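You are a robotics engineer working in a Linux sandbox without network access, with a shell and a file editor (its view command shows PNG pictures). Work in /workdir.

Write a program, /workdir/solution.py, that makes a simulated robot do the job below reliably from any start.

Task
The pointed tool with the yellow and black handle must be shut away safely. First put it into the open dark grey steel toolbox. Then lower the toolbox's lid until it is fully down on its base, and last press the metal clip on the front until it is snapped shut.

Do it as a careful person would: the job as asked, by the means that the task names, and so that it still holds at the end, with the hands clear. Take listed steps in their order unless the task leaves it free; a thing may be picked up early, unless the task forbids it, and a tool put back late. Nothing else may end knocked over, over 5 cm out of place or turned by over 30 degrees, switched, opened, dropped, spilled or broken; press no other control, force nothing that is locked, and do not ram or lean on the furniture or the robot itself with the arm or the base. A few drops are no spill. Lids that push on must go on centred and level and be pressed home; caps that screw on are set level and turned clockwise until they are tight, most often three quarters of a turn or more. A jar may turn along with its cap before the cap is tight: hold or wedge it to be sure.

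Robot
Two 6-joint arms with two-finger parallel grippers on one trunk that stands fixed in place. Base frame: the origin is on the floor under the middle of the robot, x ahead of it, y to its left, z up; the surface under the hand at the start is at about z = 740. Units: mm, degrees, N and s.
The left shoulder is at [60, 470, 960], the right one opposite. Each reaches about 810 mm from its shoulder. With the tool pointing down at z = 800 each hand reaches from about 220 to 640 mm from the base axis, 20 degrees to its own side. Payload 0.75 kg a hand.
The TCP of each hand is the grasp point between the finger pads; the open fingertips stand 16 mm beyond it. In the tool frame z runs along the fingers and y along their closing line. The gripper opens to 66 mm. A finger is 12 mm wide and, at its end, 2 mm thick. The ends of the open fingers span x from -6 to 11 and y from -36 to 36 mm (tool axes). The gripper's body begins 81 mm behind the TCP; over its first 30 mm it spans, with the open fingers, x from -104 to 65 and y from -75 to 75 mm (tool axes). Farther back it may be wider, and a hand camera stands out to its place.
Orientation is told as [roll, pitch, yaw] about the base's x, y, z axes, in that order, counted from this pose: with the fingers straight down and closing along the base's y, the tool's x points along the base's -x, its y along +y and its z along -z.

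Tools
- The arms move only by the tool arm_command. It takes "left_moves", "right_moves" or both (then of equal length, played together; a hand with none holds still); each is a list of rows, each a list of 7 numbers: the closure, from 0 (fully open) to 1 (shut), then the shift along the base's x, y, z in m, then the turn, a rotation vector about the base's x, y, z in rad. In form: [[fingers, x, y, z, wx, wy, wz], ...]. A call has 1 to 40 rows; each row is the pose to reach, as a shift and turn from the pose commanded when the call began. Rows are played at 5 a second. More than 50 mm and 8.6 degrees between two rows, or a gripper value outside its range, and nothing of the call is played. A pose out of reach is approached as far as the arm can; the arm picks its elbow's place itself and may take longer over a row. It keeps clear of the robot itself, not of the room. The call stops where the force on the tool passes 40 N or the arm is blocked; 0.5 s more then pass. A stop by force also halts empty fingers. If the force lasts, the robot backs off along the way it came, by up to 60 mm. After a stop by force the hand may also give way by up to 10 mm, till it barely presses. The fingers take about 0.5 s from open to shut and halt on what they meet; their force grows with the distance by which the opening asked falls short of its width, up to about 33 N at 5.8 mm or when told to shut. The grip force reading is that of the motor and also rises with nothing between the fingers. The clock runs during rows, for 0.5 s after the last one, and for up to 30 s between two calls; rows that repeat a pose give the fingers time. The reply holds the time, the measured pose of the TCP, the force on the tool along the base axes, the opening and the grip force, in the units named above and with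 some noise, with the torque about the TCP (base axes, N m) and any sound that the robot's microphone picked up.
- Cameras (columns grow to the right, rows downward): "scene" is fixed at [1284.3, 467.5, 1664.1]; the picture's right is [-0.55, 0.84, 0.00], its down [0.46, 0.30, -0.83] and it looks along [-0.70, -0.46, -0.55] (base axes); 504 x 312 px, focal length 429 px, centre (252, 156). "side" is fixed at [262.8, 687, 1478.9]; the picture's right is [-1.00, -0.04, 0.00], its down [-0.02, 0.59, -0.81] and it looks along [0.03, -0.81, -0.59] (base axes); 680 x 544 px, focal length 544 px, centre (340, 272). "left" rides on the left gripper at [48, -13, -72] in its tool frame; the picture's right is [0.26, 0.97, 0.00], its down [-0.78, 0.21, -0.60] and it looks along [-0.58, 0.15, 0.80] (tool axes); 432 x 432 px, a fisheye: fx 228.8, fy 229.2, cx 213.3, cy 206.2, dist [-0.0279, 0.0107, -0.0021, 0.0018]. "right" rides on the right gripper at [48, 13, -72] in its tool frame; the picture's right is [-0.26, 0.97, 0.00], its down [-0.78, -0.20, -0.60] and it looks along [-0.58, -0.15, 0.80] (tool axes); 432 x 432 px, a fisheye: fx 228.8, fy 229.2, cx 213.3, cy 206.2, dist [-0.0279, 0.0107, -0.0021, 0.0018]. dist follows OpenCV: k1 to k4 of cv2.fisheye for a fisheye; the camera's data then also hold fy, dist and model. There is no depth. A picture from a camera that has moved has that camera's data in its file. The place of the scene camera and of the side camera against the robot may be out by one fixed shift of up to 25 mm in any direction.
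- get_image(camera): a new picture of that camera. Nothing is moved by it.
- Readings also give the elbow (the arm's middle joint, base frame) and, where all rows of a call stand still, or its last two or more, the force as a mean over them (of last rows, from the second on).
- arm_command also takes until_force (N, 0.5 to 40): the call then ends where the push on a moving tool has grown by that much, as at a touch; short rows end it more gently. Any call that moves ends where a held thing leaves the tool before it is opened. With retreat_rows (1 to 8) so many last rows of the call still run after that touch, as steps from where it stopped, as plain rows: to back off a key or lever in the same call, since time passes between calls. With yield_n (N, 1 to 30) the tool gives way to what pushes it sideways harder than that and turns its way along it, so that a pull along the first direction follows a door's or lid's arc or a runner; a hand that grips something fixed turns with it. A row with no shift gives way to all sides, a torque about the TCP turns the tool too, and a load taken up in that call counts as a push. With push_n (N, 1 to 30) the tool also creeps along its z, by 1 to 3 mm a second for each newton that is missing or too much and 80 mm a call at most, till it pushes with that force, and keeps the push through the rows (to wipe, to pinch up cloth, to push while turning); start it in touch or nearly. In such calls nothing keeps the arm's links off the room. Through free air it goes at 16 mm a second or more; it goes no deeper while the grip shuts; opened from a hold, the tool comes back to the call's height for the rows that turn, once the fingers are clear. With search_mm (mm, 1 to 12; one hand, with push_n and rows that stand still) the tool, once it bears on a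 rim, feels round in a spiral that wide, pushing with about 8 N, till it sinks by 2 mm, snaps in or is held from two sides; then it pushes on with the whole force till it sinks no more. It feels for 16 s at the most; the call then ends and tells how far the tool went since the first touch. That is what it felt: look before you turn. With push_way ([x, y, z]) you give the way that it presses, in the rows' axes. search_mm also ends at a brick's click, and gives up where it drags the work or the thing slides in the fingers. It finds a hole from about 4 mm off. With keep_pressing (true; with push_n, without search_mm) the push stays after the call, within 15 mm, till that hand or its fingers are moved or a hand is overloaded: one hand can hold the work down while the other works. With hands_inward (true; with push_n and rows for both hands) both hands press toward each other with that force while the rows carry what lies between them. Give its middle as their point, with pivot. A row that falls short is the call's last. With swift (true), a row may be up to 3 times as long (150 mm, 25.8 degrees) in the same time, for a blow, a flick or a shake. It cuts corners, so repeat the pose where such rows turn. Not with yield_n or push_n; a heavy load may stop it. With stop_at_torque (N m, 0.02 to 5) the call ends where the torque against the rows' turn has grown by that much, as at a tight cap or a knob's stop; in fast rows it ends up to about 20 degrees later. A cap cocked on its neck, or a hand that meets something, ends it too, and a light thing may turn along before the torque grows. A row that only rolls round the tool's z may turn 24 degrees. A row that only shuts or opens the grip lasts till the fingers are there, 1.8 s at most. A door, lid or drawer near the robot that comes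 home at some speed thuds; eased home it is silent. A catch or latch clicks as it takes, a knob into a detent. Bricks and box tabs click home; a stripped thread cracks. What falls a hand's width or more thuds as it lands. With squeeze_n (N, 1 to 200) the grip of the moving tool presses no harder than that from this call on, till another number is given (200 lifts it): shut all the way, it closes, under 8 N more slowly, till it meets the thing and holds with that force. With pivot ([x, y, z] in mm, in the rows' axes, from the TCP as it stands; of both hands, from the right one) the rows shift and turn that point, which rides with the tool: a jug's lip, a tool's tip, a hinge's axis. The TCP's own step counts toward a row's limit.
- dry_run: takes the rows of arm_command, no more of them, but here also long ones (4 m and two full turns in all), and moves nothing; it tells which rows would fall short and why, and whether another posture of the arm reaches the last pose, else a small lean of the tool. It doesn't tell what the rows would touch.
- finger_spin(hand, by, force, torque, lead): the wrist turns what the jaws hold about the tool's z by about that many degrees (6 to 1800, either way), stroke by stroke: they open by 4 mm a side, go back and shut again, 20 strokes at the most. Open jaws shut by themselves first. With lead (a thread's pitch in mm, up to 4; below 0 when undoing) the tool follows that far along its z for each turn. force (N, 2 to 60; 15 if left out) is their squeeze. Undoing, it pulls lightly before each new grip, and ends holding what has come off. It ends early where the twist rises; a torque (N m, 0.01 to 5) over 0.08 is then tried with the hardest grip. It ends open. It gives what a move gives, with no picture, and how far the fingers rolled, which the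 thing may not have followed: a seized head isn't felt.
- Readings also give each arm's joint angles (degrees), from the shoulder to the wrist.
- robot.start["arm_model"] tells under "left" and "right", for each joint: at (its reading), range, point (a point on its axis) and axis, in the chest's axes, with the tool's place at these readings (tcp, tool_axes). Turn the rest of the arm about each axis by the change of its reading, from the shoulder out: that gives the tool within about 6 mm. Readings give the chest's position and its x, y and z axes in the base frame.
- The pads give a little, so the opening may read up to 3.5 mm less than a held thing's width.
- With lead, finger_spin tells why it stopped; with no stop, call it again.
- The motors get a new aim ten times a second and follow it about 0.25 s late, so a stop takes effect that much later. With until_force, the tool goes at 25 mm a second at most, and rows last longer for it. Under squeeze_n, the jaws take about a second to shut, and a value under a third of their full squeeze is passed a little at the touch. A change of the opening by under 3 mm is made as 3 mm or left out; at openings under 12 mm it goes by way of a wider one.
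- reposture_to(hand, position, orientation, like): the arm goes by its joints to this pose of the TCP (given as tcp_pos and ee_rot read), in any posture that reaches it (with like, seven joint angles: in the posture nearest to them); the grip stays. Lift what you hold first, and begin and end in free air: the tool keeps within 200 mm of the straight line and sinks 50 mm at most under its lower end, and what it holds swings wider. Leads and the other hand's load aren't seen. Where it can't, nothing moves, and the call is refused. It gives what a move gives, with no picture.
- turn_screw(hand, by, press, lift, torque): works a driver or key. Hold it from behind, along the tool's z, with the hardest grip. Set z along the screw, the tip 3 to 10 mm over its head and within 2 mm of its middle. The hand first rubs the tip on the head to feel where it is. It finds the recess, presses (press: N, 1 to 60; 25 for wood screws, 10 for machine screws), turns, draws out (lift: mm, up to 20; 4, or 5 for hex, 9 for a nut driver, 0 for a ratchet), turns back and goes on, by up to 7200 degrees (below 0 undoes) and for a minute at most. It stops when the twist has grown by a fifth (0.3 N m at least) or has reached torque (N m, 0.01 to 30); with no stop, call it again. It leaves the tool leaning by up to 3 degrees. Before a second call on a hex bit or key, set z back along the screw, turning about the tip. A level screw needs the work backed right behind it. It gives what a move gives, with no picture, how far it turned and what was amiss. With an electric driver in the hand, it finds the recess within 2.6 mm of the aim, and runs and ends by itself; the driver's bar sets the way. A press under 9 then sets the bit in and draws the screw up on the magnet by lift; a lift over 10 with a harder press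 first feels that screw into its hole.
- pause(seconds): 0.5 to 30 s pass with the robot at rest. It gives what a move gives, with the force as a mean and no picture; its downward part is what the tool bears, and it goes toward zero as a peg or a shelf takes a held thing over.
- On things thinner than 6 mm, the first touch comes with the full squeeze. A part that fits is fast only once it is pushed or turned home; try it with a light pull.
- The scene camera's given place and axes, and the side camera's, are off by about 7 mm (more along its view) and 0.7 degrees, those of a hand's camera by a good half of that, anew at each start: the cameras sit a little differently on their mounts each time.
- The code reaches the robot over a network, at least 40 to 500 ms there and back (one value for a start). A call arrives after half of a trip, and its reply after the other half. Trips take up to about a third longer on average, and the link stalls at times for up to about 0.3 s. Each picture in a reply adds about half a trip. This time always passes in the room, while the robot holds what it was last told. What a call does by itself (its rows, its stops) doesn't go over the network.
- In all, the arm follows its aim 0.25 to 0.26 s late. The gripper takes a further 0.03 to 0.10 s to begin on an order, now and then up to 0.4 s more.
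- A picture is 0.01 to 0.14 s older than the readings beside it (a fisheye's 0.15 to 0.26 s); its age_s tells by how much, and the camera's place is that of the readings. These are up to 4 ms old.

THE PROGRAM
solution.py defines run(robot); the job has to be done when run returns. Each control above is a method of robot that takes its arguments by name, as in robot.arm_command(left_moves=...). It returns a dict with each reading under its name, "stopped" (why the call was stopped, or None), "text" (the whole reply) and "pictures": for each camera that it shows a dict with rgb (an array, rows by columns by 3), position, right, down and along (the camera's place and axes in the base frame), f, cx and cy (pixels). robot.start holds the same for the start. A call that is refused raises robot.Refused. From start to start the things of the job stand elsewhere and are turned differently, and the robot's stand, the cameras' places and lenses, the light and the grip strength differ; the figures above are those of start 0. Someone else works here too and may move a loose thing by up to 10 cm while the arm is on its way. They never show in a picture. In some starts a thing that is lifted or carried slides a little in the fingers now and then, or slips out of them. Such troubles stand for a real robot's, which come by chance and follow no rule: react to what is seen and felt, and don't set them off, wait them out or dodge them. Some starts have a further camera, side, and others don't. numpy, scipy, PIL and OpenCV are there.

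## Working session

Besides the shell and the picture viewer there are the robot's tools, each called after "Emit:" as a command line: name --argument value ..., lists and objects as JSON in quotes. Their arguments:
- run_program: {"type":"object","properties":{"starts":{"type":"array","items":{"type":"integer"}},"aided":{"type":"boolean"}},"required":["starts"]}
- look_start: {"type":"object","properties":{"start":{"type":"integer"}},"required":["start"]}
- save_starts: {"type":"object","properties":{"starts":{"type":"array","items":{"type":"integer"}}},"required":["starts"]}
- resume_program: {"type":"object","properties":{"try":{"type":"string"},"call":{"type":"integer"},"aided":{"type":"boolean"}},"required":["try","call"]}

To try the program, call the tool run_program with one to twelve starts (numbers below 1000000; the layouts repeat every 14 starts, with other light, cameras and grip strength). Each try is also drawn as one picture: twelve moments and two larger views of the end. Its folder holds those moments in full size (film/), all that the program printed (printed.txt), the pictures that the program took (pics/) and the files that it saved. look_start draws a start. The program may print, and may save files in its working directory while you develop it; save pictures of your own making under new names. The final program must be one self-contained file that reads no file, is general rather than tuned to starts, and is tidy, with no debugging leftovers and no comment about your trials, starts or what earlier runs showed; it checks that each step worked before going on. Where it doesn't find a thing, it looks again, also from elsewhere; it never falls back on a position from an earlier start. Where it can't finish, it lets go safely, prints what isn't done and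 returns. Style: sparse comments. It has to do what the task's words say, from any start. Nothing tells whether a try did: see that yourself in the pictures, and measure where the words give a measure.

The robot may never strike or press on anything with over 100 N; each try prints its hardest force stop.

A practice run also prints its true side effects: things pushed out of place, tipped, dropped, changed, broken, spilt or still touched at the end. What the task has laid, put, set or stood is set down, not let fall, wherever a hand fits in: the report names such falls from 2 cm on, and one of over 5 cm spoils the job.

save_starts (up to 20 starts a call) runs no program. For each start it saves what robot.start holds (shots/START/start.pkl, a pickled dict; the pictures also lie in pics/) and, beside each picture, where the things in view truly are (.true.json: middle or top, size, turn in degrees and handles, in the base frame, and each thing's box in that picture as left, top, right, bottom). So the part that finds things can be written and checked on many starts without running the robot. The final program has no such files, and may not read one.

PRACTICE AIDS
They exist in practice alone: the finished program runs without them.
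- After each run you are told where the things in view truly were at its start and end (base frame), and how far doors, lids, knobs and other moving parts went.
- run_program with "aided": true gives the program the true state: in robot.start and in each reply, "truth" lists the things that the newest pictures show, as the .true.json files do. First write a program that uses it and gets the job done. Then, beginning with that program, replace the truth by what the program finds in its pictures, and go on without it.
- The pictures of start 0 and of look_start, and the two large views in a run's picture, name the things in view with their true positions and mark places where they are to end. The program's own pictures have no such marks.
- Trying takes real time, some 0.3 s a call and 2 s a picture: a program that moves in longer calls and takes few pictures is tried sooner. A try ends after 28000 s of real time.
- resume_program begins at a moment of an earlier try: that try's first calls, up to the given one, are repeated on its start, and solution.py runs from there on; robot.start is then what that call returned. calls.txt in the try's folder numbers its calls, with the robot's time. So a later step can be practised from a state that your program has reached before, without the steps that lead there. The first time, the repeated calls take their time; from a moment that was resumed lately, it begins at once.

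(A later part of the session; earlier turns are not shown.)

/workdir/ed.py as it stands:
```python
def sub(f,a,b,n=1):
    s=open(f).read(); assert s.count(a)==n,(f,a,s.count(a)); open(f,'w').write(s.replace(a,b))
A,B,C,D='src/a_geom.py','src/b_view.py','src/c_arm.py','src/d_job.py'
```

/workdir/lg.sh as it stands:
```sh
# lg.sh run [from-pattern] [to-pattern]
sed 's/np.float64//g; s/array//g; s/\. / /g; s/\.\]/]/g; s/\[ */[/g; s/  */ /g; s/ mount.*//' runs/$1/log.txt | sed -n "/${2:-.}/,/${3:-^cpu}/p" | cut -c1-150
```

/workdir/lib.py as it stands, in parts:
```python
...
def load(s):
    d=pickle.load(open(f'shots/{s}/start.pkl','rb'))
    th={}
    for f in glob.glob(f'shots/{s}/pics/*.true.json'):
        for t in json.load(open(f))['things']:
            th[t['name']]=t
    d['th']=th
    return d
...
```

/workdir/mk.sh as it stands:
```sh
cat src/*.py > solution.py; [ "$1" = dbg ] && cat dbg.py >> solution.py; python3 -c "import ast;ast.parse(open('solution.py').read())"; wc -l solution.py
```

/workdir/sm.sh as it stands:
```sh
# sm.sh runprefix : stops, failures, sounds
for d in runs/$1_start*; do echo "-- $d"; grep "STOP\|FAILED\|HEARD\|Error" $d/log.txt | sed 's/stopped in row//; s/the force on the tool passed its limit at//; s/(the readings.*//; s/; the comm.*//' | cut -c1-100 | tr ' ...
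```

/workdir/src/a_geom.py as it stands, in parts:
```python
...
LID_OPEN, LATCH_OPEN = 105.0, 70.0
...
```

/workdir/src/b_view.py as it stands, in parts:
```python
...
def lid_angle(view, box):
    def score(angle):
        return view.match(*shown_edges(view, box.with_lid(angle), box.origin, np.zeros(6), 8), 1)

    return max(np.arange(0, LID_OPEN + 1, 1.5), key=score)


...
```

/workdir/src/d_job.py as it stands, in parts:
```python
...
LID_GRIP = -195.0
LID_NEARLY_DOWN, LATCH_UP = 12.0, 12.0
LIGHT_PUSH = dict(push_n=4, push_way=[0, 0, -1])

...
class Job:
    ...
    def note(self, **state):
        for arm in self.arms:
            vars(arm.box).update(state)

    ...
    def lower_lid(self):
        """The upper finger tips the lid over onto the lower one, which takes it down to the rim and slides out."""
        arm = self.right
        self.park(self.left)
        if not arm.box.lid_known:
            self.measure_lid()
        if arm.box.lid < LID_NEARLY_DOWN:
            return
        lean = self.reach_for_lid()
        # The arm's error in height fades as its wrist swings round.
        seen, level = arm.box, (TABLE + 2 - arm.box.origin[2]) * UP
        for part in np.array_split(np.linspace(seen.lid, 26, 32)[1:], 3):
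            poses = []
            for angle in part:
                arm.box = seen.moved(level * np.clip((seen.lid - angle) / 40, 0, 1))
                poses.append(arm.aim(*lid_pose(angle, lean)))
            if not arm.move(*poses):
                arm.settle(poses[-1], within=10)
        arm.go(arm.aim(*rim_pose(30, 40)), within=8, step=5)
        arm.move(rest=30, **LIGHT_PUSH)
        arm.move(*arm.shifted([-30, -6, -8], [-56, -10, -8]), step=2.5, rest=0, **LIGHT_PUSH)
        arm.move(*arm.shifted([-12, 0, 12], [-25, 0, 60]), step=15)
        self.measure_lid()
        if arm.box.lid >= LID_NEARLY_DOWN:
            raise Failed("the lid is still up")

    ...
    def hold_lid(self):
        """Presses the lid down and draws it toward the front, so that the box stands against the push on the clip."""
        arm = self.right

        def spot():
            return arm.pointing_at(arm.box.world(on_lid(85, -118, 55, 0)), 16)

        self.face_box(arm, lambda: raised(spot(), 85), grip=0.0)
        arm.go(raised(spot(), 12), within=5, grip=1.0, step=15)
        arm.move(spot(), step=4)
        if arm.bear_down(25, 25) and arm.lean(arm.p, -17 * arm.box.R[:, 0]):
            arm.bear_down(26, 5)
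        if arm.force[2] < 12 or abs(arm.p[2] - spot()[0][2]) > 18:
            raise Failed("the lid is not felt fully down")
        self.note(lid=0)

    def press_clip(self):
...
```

View /workdir/v/a.png

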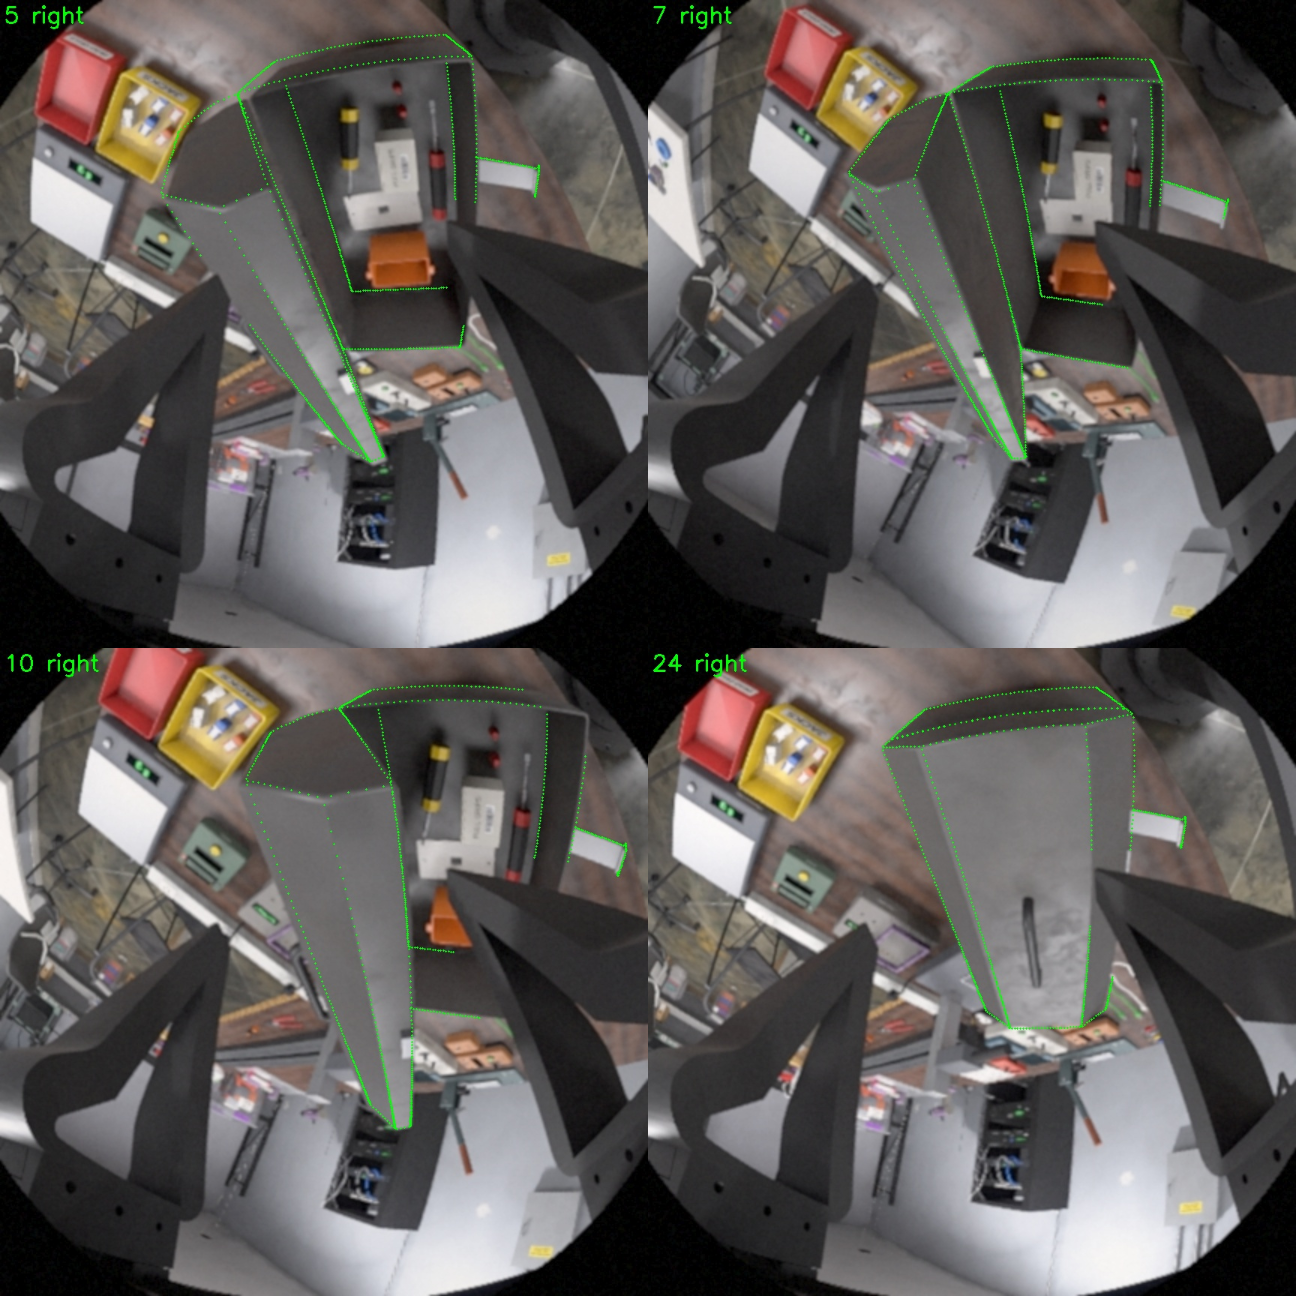

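```bash
cd /workdir && cat > e5.py <<'E'
from ed import *
sub(B,'max(np.arange(0, LID_OPEN + 1, 1.5), key=score)','max([0, *np.arange(15, LID_OPEN + 1, 1.5)], key=score)')
sub(D,'LID_NEARLY_DOWN, LATCH_UP = 12.0, 12.0\n','LATCH_UP = 12.0\n')
sub(D,'if arm.box.lid < LID_NEARLY_DOWN:','if arm.box.lid == 0:')
sub(D,'if arm.box.lid >= LID_NEARLY_DOWN:','if arm.box.lid > 0:')
sub(D,'''        self.note(lid=0)
''','')
E
python3 e5.py; sh mk.sh dbg
```

```text
1431 solution.py
```

Emit:
run_program --starts '[39,43,44,45,46,47,48,49]'

```text
start 39: the program ran to its end; ended at 265 s after 119 calls; force stops 1, the hardest at 40 N; side effects: none; picture: runs/022_start39/film.png
truly, at the start (base frame, mm): punch-down tool middle [469.0, 219.0, 752.0], turned 3.0 degrees; steel toolbox middle [533.0, -90.0, 807.0], turned -125.0 degrees; steel toolbox lid middle [663.0, -181.0, 970.0], turned to 105.0 degrees (shut 0.0, open 105.0); toolbox latch middle [369.0, -55.0, 809.0], turned to 70.0 degrees (shut 0.0, open 70.0); wire nut middle [404.0, -212.0, 755.0], turned -119.0 degrees; wire nut middle [423.0, -184.0, 755.0], turned -124.0 degrees; pull grip box middle [476.0, -142.0, 764.0], turned -127.0 degrees; screwdriver middle [440.0, -94.0, 756.0], turned -126.0 degrees
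truly, at the end (base frame, mm): punch-down tool middle [524.0, -187.0, 756.0], turned 42.0 degrees; steel toolbox middle [529.0, -90.0, 807.0], turned -126.0 degrees; steel toolbox lid middle [529.0, -90.0, 904.0], turned to -0.0 degrees (shut 0.0, open 105.0); toolbox latch middle [397.0, -74.0, 846.0], turned to 0.0 degrees (shut 0.0, open 70.0); keystone jack middle [616.0, -420.0, 755.0], turned -98.0 degrees; pull grip box middle [468.0, -134.0, 764.0], turned -135.0 degrees; white test lead middle [601.0, 374.0, 743.0]; keystone jack middle [617.0, -451.0, 755.0], turned -107.0 degrees
truly, parts that move: steel toolbox lid turns from 0 (shut) to 105 (open) degrees: 105 at the start, -0 to 105 on the way, -0 at the end; toolbox latch turns from 0 (shut) to 70 (open) degrees: 70 at the start, -0 to 70 on the way, 0 at the end; insert press power switch turns from -24 (shut) to 24 (open) degrees: -24 at the start, -24 to -24 on the way, -24 at the end; insert press handle slides from 0 (shut) to 62 (open) mm: -0 at the start, -0 to -0 on the way, -0 at the end; cell tester test button slides from 0 (shut) to 3 (open) mm: -0 at the start, -0 to -0 on the way, -0 at the end

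start 43: the program ran to its end; ended at 272 s after 116 calls; force stops 1, the hardest at 40 N; side effects: none; picture: runs/022_start43/film.png
truly, at the start (base frame, mm): punch-down tool middle [409.0, 193.0, 752.0], turned 50.0 degrees; steel toolbox middle [483.0, -140.0, 807.0], turned -125.0 degrees; steel toolbox lid middle [613.0, -231.0, 970.0], turned to 105.0 degrees (shut 0.0, open 105.0); toolbox latch middle [319.0, -105.0, 809.0], turned to 70.0 degrees (shut 0.0, open 70.0); wire nut middle [373.0, -234.0, 755.0], turned -124.0 degrees; wire nut middle [354.0, -262.0, 755.0], turned -119.0 degrees; pull grip box middle [426.0, -192.0, 764.0], turned -127.0 degrees; screwdriver middle [390.0, -144.0, 756.0], turned -126.0 degrees; white lead second plug middle [532.0, 473.0, 746.0], turned 0.0 degrees; white lead first plug middle [572.0, 448.0, 746.0], turned 0.0 degrees; green lead second plug middle [602.0, 473.0, 746.0], turned 0.0 degrees; white test lead middle [551.0, 324.0, 743.0]; wall plate middle [506.0, -132.0, 747.0], turned -123.0 degrees; cable stub middle [590.0, 582.0, 746.0], turned -85.0 degrees
truly, at the end (base frame, mm): steel toolbox middle [487.0, -142.0, 807.0], turned -125.0 degrees; steel toolbox lid middle [487.0, -142.0, 904.0], turned to -0.0 degrees (shut 0.0, open 105.0); toolbox latch middle [355.0, -128.0, 846.0], turned to 0.0 degrees (shut 0.0, open 70.0); keystone jack middle [566.0, -470.0, 755.0], turned -98.0 degrees; white test lead middle [551.0, 324.0, 743.0]; keystone jack middle [567.0, -501.0, 755.0], turned -107.0 degrees; keystone jack middle [571.0, -537.0, 755.0], turned -114.0 degrees; keystone jack middle [618.0, -472.0, 755.0], turned -108.0 degrees; keystone jack middle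 [616.0, -504.0, 755.0], turned -97.0 degrees
truly, parts that move: steel toolbox lid turns from 0 (shut) to 105 (open) degrees: 105 at the start, -0 to 105 on the way, -0 at the end; toolbox latch turns from 0 (shut) to 70 (open) degrees: 70 at the start, -0 to 70 on the way, 0 at the end; insert press power switch turns from -24 (shut) to 24 (open) degrees: -24 at the start, -24 to -24 on the way, -24 at the end; insert press handle slides from 0 (shut) to 62 (open) mm: -0 at the start, -0 to -0 on the way, -0 at the end; cell tester test button slides from 0 (shut) to 3 (open) mm: -0 at the start, -0 to -0 on the way, -0 at the end

start 44: the program ran to its end; ended at 321 s after 127 calls; force stops 1, the hardest at 40 N; side effects: none; picture: runs/022_start44/film.png
truly, at the start (base frame, mm): punch-down tool middle [405.0, 162.0, 752.0], turned 178.0 degrees; steel toolbox middle [451.0, -114.0, 807.0], turned -130.0 degrees; steel toolbox lid middle [573.0, -215.0, 970.0], turned to 105.0 degrees (shut 0.0, open 105.0); toolbox latch middle [291.0, -66.0, 809.0], turned to 70.0 degrees (shut 0.0, open 70.0); wire nut middle [313.0, -225.0, 755.0], turned -123.0 degrees; pull grip box middle [390.0, -162.0, 764.0], turned -132.0 degrees; screwdriver middle [358.0, -111.0, 756.0], turned -131.0 degrees; outlet box middle [517.0, -35.0, 778.0], turned -130.0 degrees
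truly, at the end (base frame, mm): punch-down tool middle [424.0, -209.0, 756.0], turned 48.0 degrees; steel toolbox middle [452.0, -115.0, 807.0], turned -130.0 degrees; steel toolbox lid middle [452.0, -115.0, 904.0], turned to -0.0 degrees (shut 0.0, open 105.0); toolbox latch middle [321.0, -90.0, 846.0], turned to 0.0 degrees (shut 0.0, open 70.0); wire nut middle [313.0, -225.0, 755.0], turned -124.0 degrees; pull grip box middle [391.0, -162.0, 764.0], turned -132.0 degrees; white lead second plug middle [532.0, 473.0, 746.0], turned 0.0 degrees; keystone jack middle [566.0, -470.0, 755.0], turned -98.0 degrees; white test lead middle [551.0, 324.0, 743.0]; keystone jack middle [567.0, -501.0, 755.0], turned -107.0 degrees; white lead first plug middle [572.0, 448.0, 746.0], turned 0.0 degrees; keystone jack middle [571.0, -537.0, 755.0], turned -114.0 degrees; green lead second plug middle [602.0, 473.0, 746.0], turned 0.0 degrees; keystone jack middle [618.0, -472.0, 755.0], turned -108.0 degrees; screwdriver middle [359.0, -111.0, 756.0], turned -131.0 degrees
truly, parts that move: steel toolbox lid turns from 0 (shut) to 105 (open) degrees: 105 at the start, -0 to 105 on the way, -0 at the end; toolbox latch turns from 0 (shut) to 70 (open) degrees: 70 at the start, -0 to 70 on the way, 0 at the end; insert press handle slides from 0 (shut) to 62 (open) mm: -0 at the start, -0 to -0 on the way, -0 at the end

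start 45: the program ran to its end; ended at 350 s after 144 calls; force stops 1, the hardest at 40 N; side effects: none; picture: runs/022_start45/film.png
truly, at the start (base frame, mm): punch-down tool middle [467.0, 195.0, 752.0], turned 4.0 degrees; steel toolbox middle [461.0, -104.0, 807.0], turned -127.0 degrees; steel toolbox lid middle [588.0, -200.0, 970.0], turned to 105.0 degrees (shut 0.0, open 105.0); toolbox latch middle [299.0, -63.0, 809.0], turned to 70.0 degrees (shut 0.0, open 70.0); wire nut middle [328.0, -221.0, 755.0], turned -121.0 degrees; wire nut middle [348.0, -193.0, 755.0], turned -126.0 degrees; pull grip box middle [402.0, -154.0, 764.0], turned -129.0 degrees; screwdriver middle [368.0, -105.0, 756.0], turned -128.0 degrees; wall plate middle [485.0, -97.0, 747.0], turned -125.0 degrees; outlet box middle [523.0, -23.0, 778.0], turned -127.0 degrees
truly, at the end (base frame, mm): punch-down tool middle [456.0, -218.0, 756.0], turned 42.0 degrees; steel toolbox middle [476.0, -110.0, 807.0], turned -133.0 degrees; steel toolbox lid middle [476.0, -110.0, 904.0], turned to -0.0 degrees (shut 0.0, open 105.0); toolbox latch middle [347.0, -79.0, 846.0], turned to 0.0 degrees (shut 0.0, open 70.0); wire nut middle [331.0, -213.0, 755.0], turned -127.0 degrees; pull grip box middle [412.0, -154.0, 764.0], turned -135.0 degrees; keystone jack middle [566.0, -420.0, 755.0], turned -98.0 degrees; white test lead middle [551.0, 374.0, 743.0]; keystone jack middle [567.0, -451.0, 755.0], turned -107.0 degrees; white lead second plug middle [532.0, 523.0, 746.0], turned 0.0 degrees; keystone jack middle [571.0, -487.0, 755.0], turned -114.0 degrees; white lead first plug middle [572.0, 498.0, 746.0], turned 0.0 degrees; keystone jack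 middle [618.0, -422.0, 755.0], turned -108.0 degrees; keystone jack middle [616.0, -454.0, 755.0], turned -97.0 degrees; jacks bin middle [615.0, -460.0, 762.0], turned -90.0 degrees
truly, parts that move: steel toolbox lid turns from 0 (shut) to 105 (open) degrees: 105 at the start, -0 to 105 on the way, -0 at the end; toolbox latch turns from 0 (shut) to 70 (open) degrees: 70 at the start, 0 to 70 on the way, 0 at the end; insert press handle slides from 0 (shut) to 62 (open) mm: -0 at the start, -0 to -0 on the way, -0 at the end

start 46: the program ran to its end; ended at 333 s after 147 calls; force stops 1, the hardest at 40 N; side effects: none; picture: runs/022_start46/film.png
truly, at the start (base frame, mm): punch-down tool middle [408.0, 221.0, 752.0], turned 153.0 degrees; steel toolbox middle [457.0, -105.0, 807.0], turned -97.0 degrees; steel toolbox lid middle [615.0, -124.0, 970.0], turned to 105.0 degrees (shut 0.0, open 105.0); toolbox latch middle [296.0, -152.0, 809.0], turned to 70.0 degrees (shut 0.0, open 70.0); wire nut middle [401.0, -274.0, 755.0], turned -90.0 degrees; wire nut middle [405.0, -240.0, 755.0], turned -96.0 degrees; pull grip box middle [432.0, -178.0, 764.0], turned -99.0 degrees; screwdriver middle [377.0, -153.0, 756.0], turned -98.0 degrees; outlet box middle [469.0, -3.0, 778.0], turned -97.0 degrees; cable tie roll middle [465.0, 70.0, 753.0], turned -98.0 degrees; wall plate middle [474.0, -87.0, 747.0], turned -94.0 degrees
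truly, at the end (base frame, mm): punch-down tool middle [474.0, -199.0, 756.0], turned 80.0 degrees; steel toolbox middle [457.0, -105.0, 807.0], turned -97.0 degrees; steel toolbox lid middle [457.0, -105.0, 904.0], turned to -0.0 degrees (shut 0.0, open 105.0); toolbox latch middle [335.0, -156.0, 846.0], turned to 0.0 degrees (shut 0.0, open 70.0); wire nut middle [401.0, -274.0, 755.0], turned -90.0 degrees; wire nut middle [405.0, -240.0, 755.0], turned -96.0 degrees; pull grip box middle [432.0, -178.0, 764.0], turned -99.0 degrees; keystone jack middle [566.0, -420.0, 755.0], turned -98.0 degrees; keystone jack middle [567.0, -451.0, 755.0], turned -107.0 degrees; keystone jack middle [571.0, -487.0, 755.0], turned -114.0 degrees; screwdriver middle [377.0, -153.0, 756.0], turned -98.0 degrees; keystone jack middle [618.0, -422.0, 755.0], turned -108.0 degrees; keystone jack middle [616.0, -455.0, 755.0], turned -97.0 degrees; jacks bin middle [615.0, -460.0, 762.0], turned -90.0 degrees
truly, parts that move: steel toolbox lid turns from 0 (shut) to 105 (open) degrees: 105 at the start, -0 to 105 on the way, -0 at the end; toolbox latch turns from 0 (shut) to 70 (open) degrees: 70 at the start, -0 to 70 on the way, 0 at the end; white lead second plug latch tab turns from 0 (shut) to 7 (open) degrees: -0 at the start, -0 to -0 on the way, -0 at the end; white lead first plug latch tab turns from 0 (shut) to 7 (open) degrees: -0 at the start, -0 to -0 on the way, -0 at the end; green lead first plug latch tab turns from 0 (shut) to 7 (open) degrees: -0 at the start, -0 to -0 on the way, -0 at the end; insert press handle slides from 0 (shut) to 62 (open) mm: -0 at the start, -0 to -0 on the way, -0 at the end; insert press power switch turns from -24 (shut) to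 24 (open) degrees: -24 at the start, -24 to -24 on the way, -24 at the end; cell tester test button slides from 0 (shut) to 3 (open) mm: -0 at the start, -0 to -0 on the way, -0 at the end

start 47: the program ran to its end; ended at 343 s after 166 calls; force stops 1, the hardest at 40 N; side effects: none; picture: runs/022_start47/film.png
truly, at the start (base frame, mm): punch-down tool middle [460.0, 194.0, 752.0], turned -7.0 degrees; steel toolbox middle [483.0, -90.0, 807.0], turned -125.0 degrees; steel toolbox lid middle [613.0, -181.0, 970.0], turned to 105.0 degrees (shut 0.0, open 105.0); toolbox latch middle [319.0, -55.0, 809.0], turned to 70.0 degrees (shut 0.0, open 70.0); wire nut middle [354.0, -212.0, 755.0], turned -119.0 degrees; wire nut middle [373.0, -184.0, 755.0], turned -124.0 degrees; pull grip box middle [426.0, -142.0, 764.0], turned -127.0 degrees; screwdriver middle [390.0, -94.0, 756.0], turned -126.0 degrees; wall plate middle [506.0, -82.0, 747.0], turned -123.0 degrees
truly, at the end (base frame, mm): steel toolbox middle [482.0, -91.0, 807.0], turned -128.0 degrees; steel toolbox lid middle [481.0, -91.0, 904.0], turned to -0.0 degrees (shut 0.0, open 105.0); toolbox latch middle [350.0, -71.0, 846.0], turned to 0.0 degrees (shut 0.0, open 70.0); white test lead middle [551.0, 374.0, 743.0]; keystone jack middle [566.0, -420.0, 755.0], turned -98.0 degrees; keystone jack middle [567.0, -451.0, 755.0], turned -107.0 degrees; keystone jack middle [571.0, -487.0, 755.0], turned -114.0 degrees; white lead first plug middle [572.0, 498.0, 746.0], turned 0.0 degrees; keystone jack middle [618.0, -422.0, 755.0], turned -108.0 degrees; keystone jack middle [616.0, -454.0, 755.0], turned -97.0 degrees; jacks bin middle [615.0,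 -460.0, 762.0], turned -90.0 degrees
truly, parts that move: steel toolbox lid turns from 0 (shut) to 105 (open) degrees: 105 at the start, -0 to 105 on the way, -0 at the end; toolbox latch turns from 0 (shut) to 70 (open) degrees: 70 at the start, -0 to 70 on the way, 0 at the end; insert press power switch turns from -24 (shut) to 24 (open) degrees: -24 at the start, -24 to -24 on the way, -24 at the end; insert press handle slides from 0 (shut) to 62 (open) mm: -0 at the start, -0 to -0 on the way, -0 at the end; cell tester test button slides from 0 (shut) to 3 (open) mm: -0 at the start, -0 to -0 on the way, -0 at the end

start 48: the program ran to its end; ended at 292 s after 128 calls; force stops 0; side effects: none; picture: runs/022_start48/film.png
truly, at the start (base frame, mm): punch-down tool middle [379.0, 269.0, 752.0], turned 167.0 degrees; steel toolbox middle [483.0, -40.0, 807.0], turned -125.0 degrees; steel toolbox lid middle [613.0, -131.0, 970.0], turned to 105.0 degrees (shut 0.0, open 105.0); toolbox latch middle [319.0, -5.0, 809.0], turned to 70.0 degrees (shut 0.0, open 70.0); wire nut middle [354.0, -162.0, 755.0], turned -119.0 degrees; pull grip box middle [426.0, -92.0, 764.0], turned -127.0 degrees; screwdriver middle [390.0, -44.0, 756.0], turned -126.0 degrees
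truly, at the end (base frame, mm): steel toolbox middle [482.0, -40.0, 807.0], turned -125.0 degrees; steel toolbox lid middle [482.0, -40.0, 904.0], turned to -0.0 degrees (shut 0.0, open 105.0); toolbox latch middle [350.0, -26.0, 846.0], turned to 0.0 degrees (shut 0.0, open 70.0); white test lead middle [551.0, 424.0, 743.0]; keystone jack middle [566.0, -370.0, 755.0], turned -98.0 degrees; keystone jack middle [567.0, -401.0, 755.0], turned -107.0 degrees; keystone jack middle [571.0, -437.0, 755.0], turned -114.0 degrees; white lead first plug middle [572.0, 548.0, 746.0], turned 0.0 degrees; keystone jack middle [616.0, -405.0, 755.0], turned -97.0 degrees; jacks bin middle [615.0, -410.0, 762.0], turned -90.0 degrees; keystone jack middle [618.0, -372.0, 755.0], turned -108.0 degrees; keystone jack middle [620.0, -441.0, 755.0], turned -65.0 degrees
truly, parts that move: steel toolbox lid turns from 0 (shut) to 105 (open) degrees: 105 at the start, -0 to 105 on the way, -0 at the end; toolbox latch turns from 0 (shut) to 70 (open) degrees: 70 at the start, -0 to 70 on the way, 0 at the end; insert press power switch turns from -24 (shut) to 24 (open) degrees: -24 at the start, -24 to -24 on the way, -24 at the end; insert press handle slides from 0 (shut) to 62 (open) mm: -0 at the start, -0 to -0 on the way, -0 at the end; cell tester test button slides from 0 (shut) to 3 (open) mm: -0 at the start, -0 to -0 on the way, -0 at the end

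start 49: the program ran to its end; ended at 352 s after 155 calls; force stops 0; side effects: none; picture: runs/022_start49/film.png
truly, at the start (base frame, mm): punch-down tool middle [435.0, 249.0, 752.0], turned 117.0 degrees; steel toolbox middle [533.0, -90.0, 807.0], turned -125.0 degrees; steel toolbox lid middle [663.0, -181.0, 970.0], turned to 105.0 degrees (shut 0.0, open 105.0); toolbox latch middle [369.0, -55.0, 809.0], turned to 70.0 degrees (shut 0.0, open 70.0); wire nut middle [404.0, -212.0, 755.0], turned -119.0 degrees; wire nut middle [423.0, -184.0, 755.0], turned -124.0 degrees; screwdriver middle [440.0, -94.0, 756.0], turned -126.0 degrees; pull grip box middle [476.0, -142.0, 764.0], turned -127.0 degrees
truly, at the end (base frame, mm): steel toolbox middle [532.0, -90.0, 807.0], turned -125.0 degrees; steel toolbox lid middle [532.0, -90.0, 904.0], turned to -0.0 degrees (shut 0.0, open 105.0); toolbox latch middle [400.0, -76.0, 846.0], turned to 0.0 degrees (shut 0.0, open 70.0); white test lead middle [601.0, 374.0, 743.0]; white lead second plug middle [582.0, 523.0, 746.0], turned 0.0 degrees; keystone jack middle [616.0, -420.0, 755.0], turned -98.0 degrees; keystone jack middle [617.0, -451.0, 755.0], turned -107.0 degrees
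truly, parts that move: steel toolbox lid turns from 0 (shut) to 105 (open) degrees: 105 at the start, -0 to 105 on the way, -0 at the end; toolbox latch turns from 0 (shut) to 70 (open) degrees: 70 at the start, -0 to 70 on the way, 0 at the end; insert press power switch turns from -24 (shut) to 24 (open) degrees: -24 at the start, -24 to -24 on the way, -24 at the end; insert press handle slides from 0 (shut) to 62 (open) mm: -0 at the start, -0 to -0 on the way, -0 at the end; cell tester test button slides from 0 (shut) to 3 (open) mm: -0 at the start, -0 to -0 on the way, -0 at the end
```

```bash
cd /workdir; sh sm.sh 022; grep -h "LID" runs/022*/log.txt; sh lg.sh 022_start45 "== hold_lid" | sed 's/ st[0-9]* q.*//'
```

```text
-- runs/022_start39
 HEARD 71 heard: thud; STOP 111 3 (left hand): 40 N ; HEARD 111 heard: click;
-- runs/022_start43
 HEARD 69 heard: thud; STOP 81 22 (right hand): the held thing left the tool; STOP 108 3 (left hand): 40 N ; HEARD 108 heard: click;
-- runs/022_start44
!!!! FAILED ('the tool has moved under the hand',); STOP 119 2 (left hand): 40 N ; HEARD 119 heard: click;
-- runs/022_start45
 STOP 21 7 (left hand): the held thing left the tool;!!!! FAILED ('the tool slipped out of the fingers',); HEARD 98 heard: thud; STOP 136 3 (left hand): 40 N ; HEARD 136 heard: click;
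-- runs/022_start46
 STOP 20 7 (left hand): the held thing left the tool;!!!! FAILED ('the tool slipped out of the fingers',); STOP 96 4 (right hand): 40 N ; HEARD 137 heard: click;
-- runs/022_start47
 STOP 22 4 (left hand): the held thing left the tool;!!!! FAILED ('the tool slipped out of the fingers',); STOP 42 5 (left hand): the held thing left the tool;!!!! FAILED ('the tool slipped out of the fingers',); HEARD 120 heard: thud; STOP 158 3 (left hand): 40 N ; HEARD 158 heard: click;
-- runs/022_start48
 STOP 89 22 (left hand): the held thing left the tool; HEARD 118 heard: click;
-- runs/022_start49
 STOP 21 5 (left hand): the held thing left the tool;!!!! FAILED ('the tool slipped out of the fingers',);!!!! FAILED ('the tool has moved under the hand',); STOP 118 22 (left hand): the held thing left the tool; HEARD 145 heard: click;
  LID 0 [0.51, 0.4, 0.3, 0.24, 0.26, 0.22, 0.21, 0.23, 0.23, 0.23, 0.51]
  LID 0 [0.56, 0.45, 0.39, 0.29, 0.27, 0.25, 0.21, 0.22, 0.23, 0.22, 0.56]
  LID 0 [0.58, 0.55, 0.4, 0.36, 0.34, 0.3, 0.31, 0.27, 0.3, 0.31, 0.58]
  LID 0 [0.57, 0.53, 0.38, 0.36, 0.35, 0.33, 0.32, 0.32, 0.35, 0.35, 0.57]
  LID 0 [0.51, 0.45, 0.4, 0.31, 0.27, 0.28, 0.29, 0.29, 0.28, 0.29, 0.51]
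  LID 0 [0.59, 0.47, 0.39, 0.35, 0.29, 0.29, 0.31, 0.28, 0.31, 0.31, 0.59]
  LID 0 [0.48, 0.42, 0.26, 0.21, 0.2, 0.23, 0.19, 0.2, 0.22, 0.21, 0.48]
  LID 0 [0.49, 0.46, 0.3, 0.25, 0.23, 0.21, 0.2, 0.21, 0.2, 0.21, 0.49]
== hold_lid None
 128 l t316 p[260 -33 906] err[-5 3 -4] gap66 F[-9 8 3] oF[11 1 28]
 SEARCH 0.43 [444.2 -89.4 736.9] -38.5
 BOX 130 left [451 -112 745] yaw -37.2 tilt [-1.7 2.3 5.4] [(0, 0.55)]
 LATCH 14.0
 131 l t321 p[273 -57 893] err[1 1 -1] gap10 F[-11 7 4] oF[10 -1 26]
 132 l t323 p[292 -76 894] err[0 -2 0] gap10 F[-13 9 2] oF[11 -2 25]
 133 l t324 p[295 -75 894] err[-1 -3 0] gap10 F[-7 1 4] oF[11 -1 25]
 134 l t326 p[295 -75 894] err[-2 0 -0] gap10 F[-13 4 3] oF[10 -1 25]
 135 l t327 p[296 -76 894] err[-6 -8 -0] gap10 F[-21 4 6] oF[10 -2 24]
 STOP 136 stopped in row 3 (left hand): the force on the tool passed its limit at 40 N (the readings are from after the stop); the commanded
 HEARD 136 heard: click
 136 l t329 p[310 -75 891] err[-14 -22 -3] gap10 F[10 -5 -2] oF[0 -1 -1]
 137 l t331 p[270 -39 941] err[2 -1 -6] gap10 F[13 -10 -4] oF[0 -0 -2]
 138 l t333 p[247 -39 931] err[-2 -1 13] gap10 F[3 -2 0] oF[-0 -0 -2]
 139 l t335 p[247 -38 931] err[0 0 0] gap66 F[1 -0 0] oF[0 -0 -1]
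 BOX 140 left [476 -98 743] yaw -37.2 tilt [-1.4 3.1 9.8] [(0, 0.57)]
 LATCH 4.0
== snap_clip None
 141 l t339 p[203 -3 978] err[3 -1 -8] gap66 F[11 -11 -3] oF[0 1 -0]
 142 r t341 p[407 -206 1018] err[2 1 -12] gap0 F[-0 0 -9] oF[9 -9 -2]
 143 l t346 p[307 401 1074] err[-3 -1 14] gap66 F[-7 -4 -8] oF[2 3 -6]
 144 r t350 p[312 -398 1072] err[1 3 12] gap66 F[7 12 5] oF[-5 -3 -5]
cpu 49.903302915000005
```

```bash
cd /workdir && sh lg.sh 022_start46 "== stow_tool" "== lower_lid" | sed 's/ oF\[[^]]*\]//'; sh lg.sh 022_start39 "== hand_over" "== stow_tool" | sed 's/ oF\[[^]]*\]//;s/ st[0-9]* q.*//'; sh lg.sh 022_start47 "." "== pick" | sed 's/ oF\[[^]]*\]//;s/ st[0-9]* q.*//' | grep -B7 -A1 "STOP"
```

```text
== stow_tool None
 82 l t179 p[312 398 1065] err[2 -2 5] gap66 F[12 -1 7] st405 q[16 -18 107 0 92 14]
 83 r t183 p[536 -397 1094] err[-3 2 4] gap66 F[-18 3 -4] st518 q[-15 27 74 74 100 -90]
 SEARCH 0.45 [451.7 -123.3 732 ] -6.1
 BOX 85 right [450 -103 732] yaw -6.1 tilt [1.4 3.4 -3.2] [(105, 0.48)]
 86 r t188 p[604 -382 1071] err[0 -3 -0] gap66 F[-25 1 -3] st570 q[-11 44 51 78 99 -87]
 BOX 87 right [450 -103 732] yaw -6.1 tilt [1.4 3.4 -3.2] [(105, 0.0)]
 88 r t190 p[606 -379 1071] err[2 0 -0] gap66 F[-25 1 -4] st571 q[-11 44 50 78 99 -87]
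 89 r t192 p[608 -316 1043] err[1 -1 -5] gap66 F[9 -0 1] st560 q[-4 44 56 79 92 -91]
 90 r t196 p[520 -304 1055] err[4 2 -4] gap66 F[19 2 3] st475 q[4 12 88 47 67 -106]
 91 r t199 p[436 -297 1041] err[-3 0 4] gap66 F[10 7 3] st355 q[30 -13 120 -22 32 -50]
 92 r t202 p[372 -291 992] err[-3 -0 9] gap66 F[3 1 4] st241 q[56 -10 144 -98 53 41]
 93 r t206 p[350 -276 952] err[3 -4 -0] gap66 F[2 -2 3] st227 q[66 8 147 -106 76 64]
 94 r t212 p[347 -272 926] err[0 0 0] gap64 F[-10 -6 15] st226 q[67 16 147 -108 79 72]
 95 r t218 p[293 -275 896] err[3 2 -22] gap66 F[2 4 4] st214 q[80 23 150 -95 83 81]
 STOP 96 stopped in row 4 (right hand): the force on the tool passed its limit at 40 N (the readings are from after the stop) (hand on the 
 96 r t219 p[288 -279 902] err[20 -5 -54] gap66 F[-6 -8 13] st212 q[82 21 150 -93 84 80]
 97 r t227 p[376 -295 1127] err[-0 2 -10] gap66 F[-7 -4 -6] st464 q[29 -11 91 -0 81 -54]
 BOX 98 right [454 -109 736] yaw -6.1 tilt [4 0.2 -3.3] [(0, 0.43), (65, 0.29), (85, 0.32), (105, 0.27)]
 LID 0 [0.51, 0.45, 0.4, 0.31, 0.27, 0.28, 0.29, 0.29, 0.28, 0.29, 0.51]
== lower_lid None
== hand_over None
 PLACE [40 -150 25.9] z [27.6 -0.5 -96.1] x [-0.1 -100 0.5]
 40 r t92 p[468 -225 926] err[1 1 -8] gap21 F[8 20 0]
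 SEARCH 0.5 [524.8 -108 746.7] -34.8
 BOX 42 right [531 -88 740] yaw -34.8 tilt [-4.6 -2.8 2.8] [(105, 0.48)]
 TOOL [484 -204 920] [61 79 -5] 1.1 [-27.4 0.5 5.9]
 HELD right [-27.4 0 5.9] [-100 0 2]
 PLACE [35 -140 26.1] z [27.2 -5 -96.1] x [-25.3 -96.7 -2.1]
 44 r t98 p[466 -214 935] err[0 -2 5] gap21 F[-2 -11 -6]
 45 r t100 p[467 -211 937] err[-1 0 8] gap21 F[-7 -18 -3]
 46 r t101 p[468 -211 930] err[-0 1 0] gap21 F[-6 -18 -4]
 47 r t104 p[480 -221 840] err[-1 1 4] gap21 F[1 3 5]
 48 r t105 p[480 -224 836] err[1 -1 0] gap21 F[1 4 6]
 49 r t106 p[479 -222 791] err[-1 -0 0] gap21 F[1 4 4]
 50 r t109 p[481 -225 769] err[2 -1 3] gap21 F[-0 -4 8]
 51 r t111 p[480 -225 767] err[0 0 0] gap36 F[1 -1 7]
 52 r t112 p[473 -230 780] err[-3 -7 -22] gap36 F[-0 -2 -9]
 53 r t115 p[473 -208 928] err[3 6 -1] gap36 F[1 -1 -8]
== put_down None
 54 r t119 p[434 -213 1033] err[0 8 8] gap66 F[6 16 1]
 55 r t120 p[427 -222 1026] err[-1 -2 1] gap66 F[7 18 5]
 SEARCH 0.5 [524.6 -108.4 746.4] -34.8
 BOX 57 right [533 -88 744] yaw -34.8 tilt [-4.6 -3.3 2.8] [(105, 0.54)]
 TOOL [510 -203 757] [73 69 0] 1.8 [-24.3 -19.5 281.1]
== tool_is_in True
== stow_tool None
 17 l t36 p[452 197 758] err[-0 -0 0] gap40 F[-13 1 6]
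 TOOL [434 199 749] [99 -12 -2] 1.6 [-19.6 1.6 5.1]
 19 l t38 p[453 197 758] err[0 0 0] gap21 F[-12 1 6]
 20 l t40 p[443 200 837] err[-5 1 -21] gap21 F[-2 0 -11]
 TOOL [424 204 829] [99 -14 -7] 1.6 [-20.1 0.6 5.3]
 HELD left [-20.1 0 5.3] [98 -0 20]
== pick None
 STOP 22 stopped in row 4 (left hand): the held thing left the tool; the commanded pose is now the measured one
!!!! FAILED ('the tool slipped out of the fingers',)
--
 35 l t72 p[427 118 813] err[0 2 -1] gap53 F[-12 4 4]
 TOOL [481 130 755] [77 64 2] 0.5 [-10.9 1.3 79.1]
 37 l t74 p[444 116 785] err[-0 -0 2] gap53 F[-15 4 7]
 TOOL [480 130 754] [77 64 2] 0.5 [-14.9 2.3 47 ]
 39 l t76 p[451 118 772] err[-1 -0 0] gap40 F[-14 5 7]
 TOOL [480 130 754] [77 64 2] 0.2 [-16.5 -0.2 32.3]
 41 l t78 p[453 116 773] err[0 0 0] gap26 F[-13 4 7]
 STOP 42 stopped in row 5 (left hand): the held thing left the tool; the commanded pose is now the measured one
!!!! FAILED ('the tool slipped out of the fingers',)
--
 LATCH 12.0
 152 l t317 p[301 -41 895] err[-1 1 3] gap10 F[-14 12 2]
 153 l t318 p[301 -42 892] err[0 -0 -0] gap10 F[-15 12 2]
 154 l t320 p[324 -58 892] err[1 0 -0] gap10 F[-10 6 2]
 155 l t321 p[324 -58 892] err[-2 -3 -1] gap10 F[-12 5 3]
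 156 l t322 p[325 -60 891] err[-5 -8 -0] gap9 F[-20 4 5]
 157 l t323 p[325 -60 891] err[-1 0 -0] gap9 F[-26 9 5]
 STOP 158 stopped in row 3 (left hand): the force on the tool passed its limit at 40 N (the readings are from after the stop); the commanded
 HEARD 158 heard: click
```

```bash
cd /workdir && python3 - <<'E'
import pickle
st,rec=pickle.load(open('/workdir/runs/022_start46/rec.pkl','rb'))
for n,k,kw,r in rec:
    if n in (94,95,96): print(n, r['right_tcp_pos'], r['right_ee_rot'], r['right_elbow'], r['right_contact_force'], r['right_ft_torque'], [l[:400] for l in r['text'].splitlines() if not l.startswith(('left','right_','chest','time'))])
E
sh lg.sh 022_start47 "STOP 22" "== hand_over" | sed 's/ oF\[[^]]*\]//'; ls runs/022_start47/pics | head -40; ls runs/022_start46/film
```

```text
94 [347.3, -272.4, 925.5] [-84.4, 2.4, 87.3] [115.0, -342.0, 1232.2] [-10.1, -4.8, 15.2] [-0.24, 1.19, -0.2] ["right joints allow a turn about the tool's z of: [100.0, -240.0]"]
95 [293.3, -274.6, 895.7] [-83.9, 1.3, 86.9] [87.7, -302.0, 1213.8] [2.6, 4.1, 4.2] [0.02, 0.45, 0.13] ["right joints allow a turn about the tool's z of: [90.0, -20.0]"]
96 [287.7, -279.2, 901.8] [-84.4, 1.1, 85.7] [83.0, -307.9, 1218.2] [-6.4, -7.3, 12.8] [-0.01, 0.74, -0.08] ["right joints allow a turn about the tool's z of: [90.0, -30.0]", 'stops so far: 1, the hardest at 40 N', "stopped in row 4 (right hand): the force on the tool passed its limit at 40 N (the readings are from after the stop) (hand on the robot's body); the commanded pose is now the measured one"]
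 STOP 22 stopped in row 4 (left hand): the held thing left the tool; the commanded pose is now the measured one
!!!! FAILED ('the tool slipped out of the fingers',)
 23 l t44 p[436 187 940] err[-2 -0 -15] gap0 F[-1 0 -9] st508 q[37 25 77 1 79 -135]
 24 r t46 p[376 -230 1092] err[0 3 -10] gap66 F[-0 1 -8] st497 q[37 3 81 1 89 -18]
 25 r t50 p[382 -226 1033] err[-0 -2 6] gap66 F[6 14 4] st456 q[37 2 94 -0 74 -18]
 SEARCH 0.48 [487.9 -84 741.3] -34.8
 BOX 27 right [483 -91 742] yaw -34.7 tilt [-4.7 -4.7 4.3] [(105, 0.53)]
 TOOL None
== tool_is_in False
 28 r t57 p[426 -150 1020] err[0 -6 5] gap66 F[-3 -15 -3] st482 q[41 11 86 0 62 -14]
 SEARCH 0.47 [487.8 -83.9 741.5] -34.8
 BOX 30 right [489 -95 741] yaw -34.7 tilt [-4.9 -5.4 3.8] [(105, 0.53)]
 TOOL None
== tool_is_in False
 TOOL [476 134 750] [79 61 0] 1.1 0
 32 l t68 p[368 120 870] err[-0 2 1] gap66 F[17 -8 -5] st419 q[62 23 104 -45 49 131]
 BOX 33 left [492 -90 736] yaw -34.7 tilt [-3.2 -0.1 2.2] [(105, 0.0)]
 TOOL [485 133 757] [77 64 3] 0.3 [-27.6 -17.1 160.1]
 34 l t71 p[421 116 826] err[-3 -3 13] gap53 F[-15 5 5] st433 q[57 32 100 -55 41 141]
 35 l t72 p[427 118 813] err[0 2 -1] gap53 F[-12 4 4] st437 q[56 34 99 -56 41 142]
 TOOL [481 130 755] [77 64 2] 0.5 [-10.9 1.3 79.1]
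 37 l t74 p[444 116 785] err[-0 -0 2] gap53 F[-15 4 7] st449 q[55 40 95 -58 39 143]
 TOOL [480 130 754] [77 64 2] 0.5 [-14.9 2.3 47 ]
 39 l t76 p[451 118 772] err[-1 -0 0] gap40 F[-14 5 7] st453 q[54 42 94 -59 38 144]
 TOOL [480 130 754] [77 64 2] 0.2 [-16.5 -0.2 32.3]
 41 l t78 p[453 116 773] err[0 0 0] gap26 F[-13 4 7] st454 q[54 42 94 -60 38 144]
 STOP 42 stopped in row 5 (left hand): the held thing left the tool; the commanded pose is now the measured one
!!!! FAILED ('the tool slipped out of the fingers',)
 43 l t82 p[426 118 912] err[-1 0 -18] gap0 F[-2 1 -9] st462 q[56 25 92 -42 55 122]
 44 r t84 p[408 -165 1085] err[1 4 -9] gap66 F[2 1 -8] st505 q[41 7 78 0 75 -14]
 45 r t89 p[387 -229 1032] err[-1 -1 6] gap66 F[5 15 4] st457 q[36 2 93 0 74 -19]
 SEARCH 0.45 [488.8 -84.4 740.5] -34.9
 BOX 47 right [484 -90 742] yaw -34.7 tilt [-4.7 -4.7 4.4] [(105, 0.53)]
 TOOL None
== tool_is_in False
 48 r t95 p[426 -149 1021] err[-0 -5 6] gap66 F[-3 -15 -4] st484 q[41 11 85 -0 63 -14]
 SEARCH 0.44 [488.7 -84.5 740.5] -34.9
 BOX 50 right [488 -95 740] yaw -34.7 tilt [-4.9 -5.4 3.8] [(105, 0.56)]
 TOOL None
== tool_is_in False
 TOOL [461 133 749] [79 61 1] 0.4 0
 52 l t102 p[369 100 894] err[4 1 22] gap66 F[4 -2 6] st449 q[63 25 96 -41 57 125]
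 53 l t104 p[364 102 874] err[-2 -0 2] gap66 F[4 -2 5] st448 q[64 27 96 -41 57 125]
 BOX 54 left [492 -90 736] yaw -34.7 tilt [-3.2 -0.1 2.2] [(105, 0.0)]
 TOOL [471 135 756] [77 64 3] 0.5 [-29.4 -3.5 160 ]
 55 l t106 p[419 128 812] err[-2 -2 -3] gap53 F[4 -1 6] st419 q[52 30 104 -45 32 129]
 56 l t107 p[420 131 810] err[-3 1 -5] gap53 F[-1 -0 2] st418 q[52 30 104 -44 32 128]
 57 l t109 p[419 130 810] err[-3 1 -5] gap53 F[-10 3 0] st419 q[52 30 104 -44 32 127]
 58 l t110 p[421 129 812] err[-0 0 -3] gap53 F[-9 4 -3] st420 q[52 30 103 -44 32 128]
 TOOL [464 132 753] [78 62 2] 1.2 [-10.8 3.1 72.6]
 60 l t112 p[434 121 789] err[3 -1 8] gap53 F[-16 3 5] st429 q[51 34 101 -48 29 131]
 61 l t113 p[434 122 784] err[2 -0 3] gap53 F[-4 1 7] st429 q[51 35 101 -48 28 132]
 62 l t114 p[432 123 781] err[1 0 -1] gap53 F[-11 3 5] st429 q[51 35 101 -48 28 131]
 TOOL [463 132 751] [78 63 2] 0.9 [-17.3 1.9 40.4]
 64 l t116 p[433 124 767] err[-6 -2 -1] gap40 F[-14 3 7] st431 q[51 37 100 -49 28 132]
 TOOL [463 133 751] [78 62 2] 0.6 [-20.2 -4.1 28.3]
 66 l t118 p[435 122 769] err[0 0 0] gap26 F[-11 3 8] st433 q[51 38 100 -49 28 131]
 67 l t121 p[412 130 843] err[-5 3 -21] gap24 F[-2 2 -12] st423 q[52 26 103 -37 37 119]
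 TOOL [439 143 824] [79 61 5] 2.1 [-19.5 1.6 28.2]
 HELD left [-19.5 0 28.2] [-95 0 32]
== pick None
 69 l t128 p[396 82 1008] err[10 -3 24] gap24 F[3 1 6] st339 q[36 17 123 139 61 -64]
 70 l t130 p[390 89 985] err[0 -1 -0] gap24 F[4 -2 5] st329 q[36 18 125 138 62 -66]
 TOOL [417 69 983] [100 0 -0] 3.0 [-19.1 1.5 28.4]
 HELD left [-19.1 0 28.4] [-95 -0 31]
 73 r t141 p[429 -60 983] err[1 -2 -2] gap66 F[-5 -12 4] st429 q[29 31 101 109 68 136]
 TOOL [473 64 1006] [100 3 -10] 6.7 [46.4 -24.6 122.3]
 75 r t144 p[489 8 1005] err[1 1 -1] gap66 F[-6 -17 2] st518 q[33 42 74 103 62 157]
 TOOL [462 73 1008] [99 4 -12] 2.1 [-25.3 -1.7 65.1]
 77 r t146 p[476 65 1005] err[1 -1 -2] gap66 F[-6 -21 2] st543 q[38 47 64 102 56 163]
 TOOL [457 72 1001] [99 5 -12] 4.2 [-17.7 6.7 8 ]
 79 r t148 p[472 67 1003] err[2 2 4] gap66 F[-0 1 4] st542 q[39 47 64 103 56 162]
 80 r t149 p[470 66 999] err[0 1 -0] gap66 F[1 3 4] st541 q[39 48 65 104 57 161]
 TOOL [458 72 1000] [99 6 -12] 4.1 [-12.5 1.4 5.9]
 82 r t151 p[469 67 997] err[0 0 0] gap24 F[3 9 2] st540 q[39 48 65 104 57 161]
 83 l t153 p[388 91 980] err[0 0 0] gap66 F[-3 -1 2] st327 q[36 19 126 138 62 -66]
 84 l t155 p[358 193 975] err[4 1 -6] gap66 F[13 2 -10] st251 q[20 10 142 125 72 -67]
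 TOOL [456 70 997] [99 7 -13] 4.3 [-12.2 -0.3 4.1]
 HELD right [-12.2 -0 4.1] [100 -0 2]
== hand_over None
000_left.json
000_left.png
000_right.json
000_right.png
000_scene.json
000_scene.png
000_side.json
000_side.png
001_scene.json
001_scene.png
002_side.json
002_side.png
003_left.json
003_left.png
005_right.json
005_right.png
008_side.json
008_side.png
009_right.json
009_right.png
010_scene.json
010_scene.png
014_left.json
014_left.png
016_left.json
016_left.png
020_left.json
020_left.png
022_left.json
022_left.png
026_left.json
026_left.png
033_side.json
033_side.png
034_right.json
034_right.png
037_side.json
037_side.png
038_right.json
038_right.png
00_0s.png
01_18s.png
02_40s.png
03_58s.png
04_73s.png
05_104s.png
06_137s.png
07_171s.png
08_196s.png
09_235s.png
10_286s.png
11_333s.png
```

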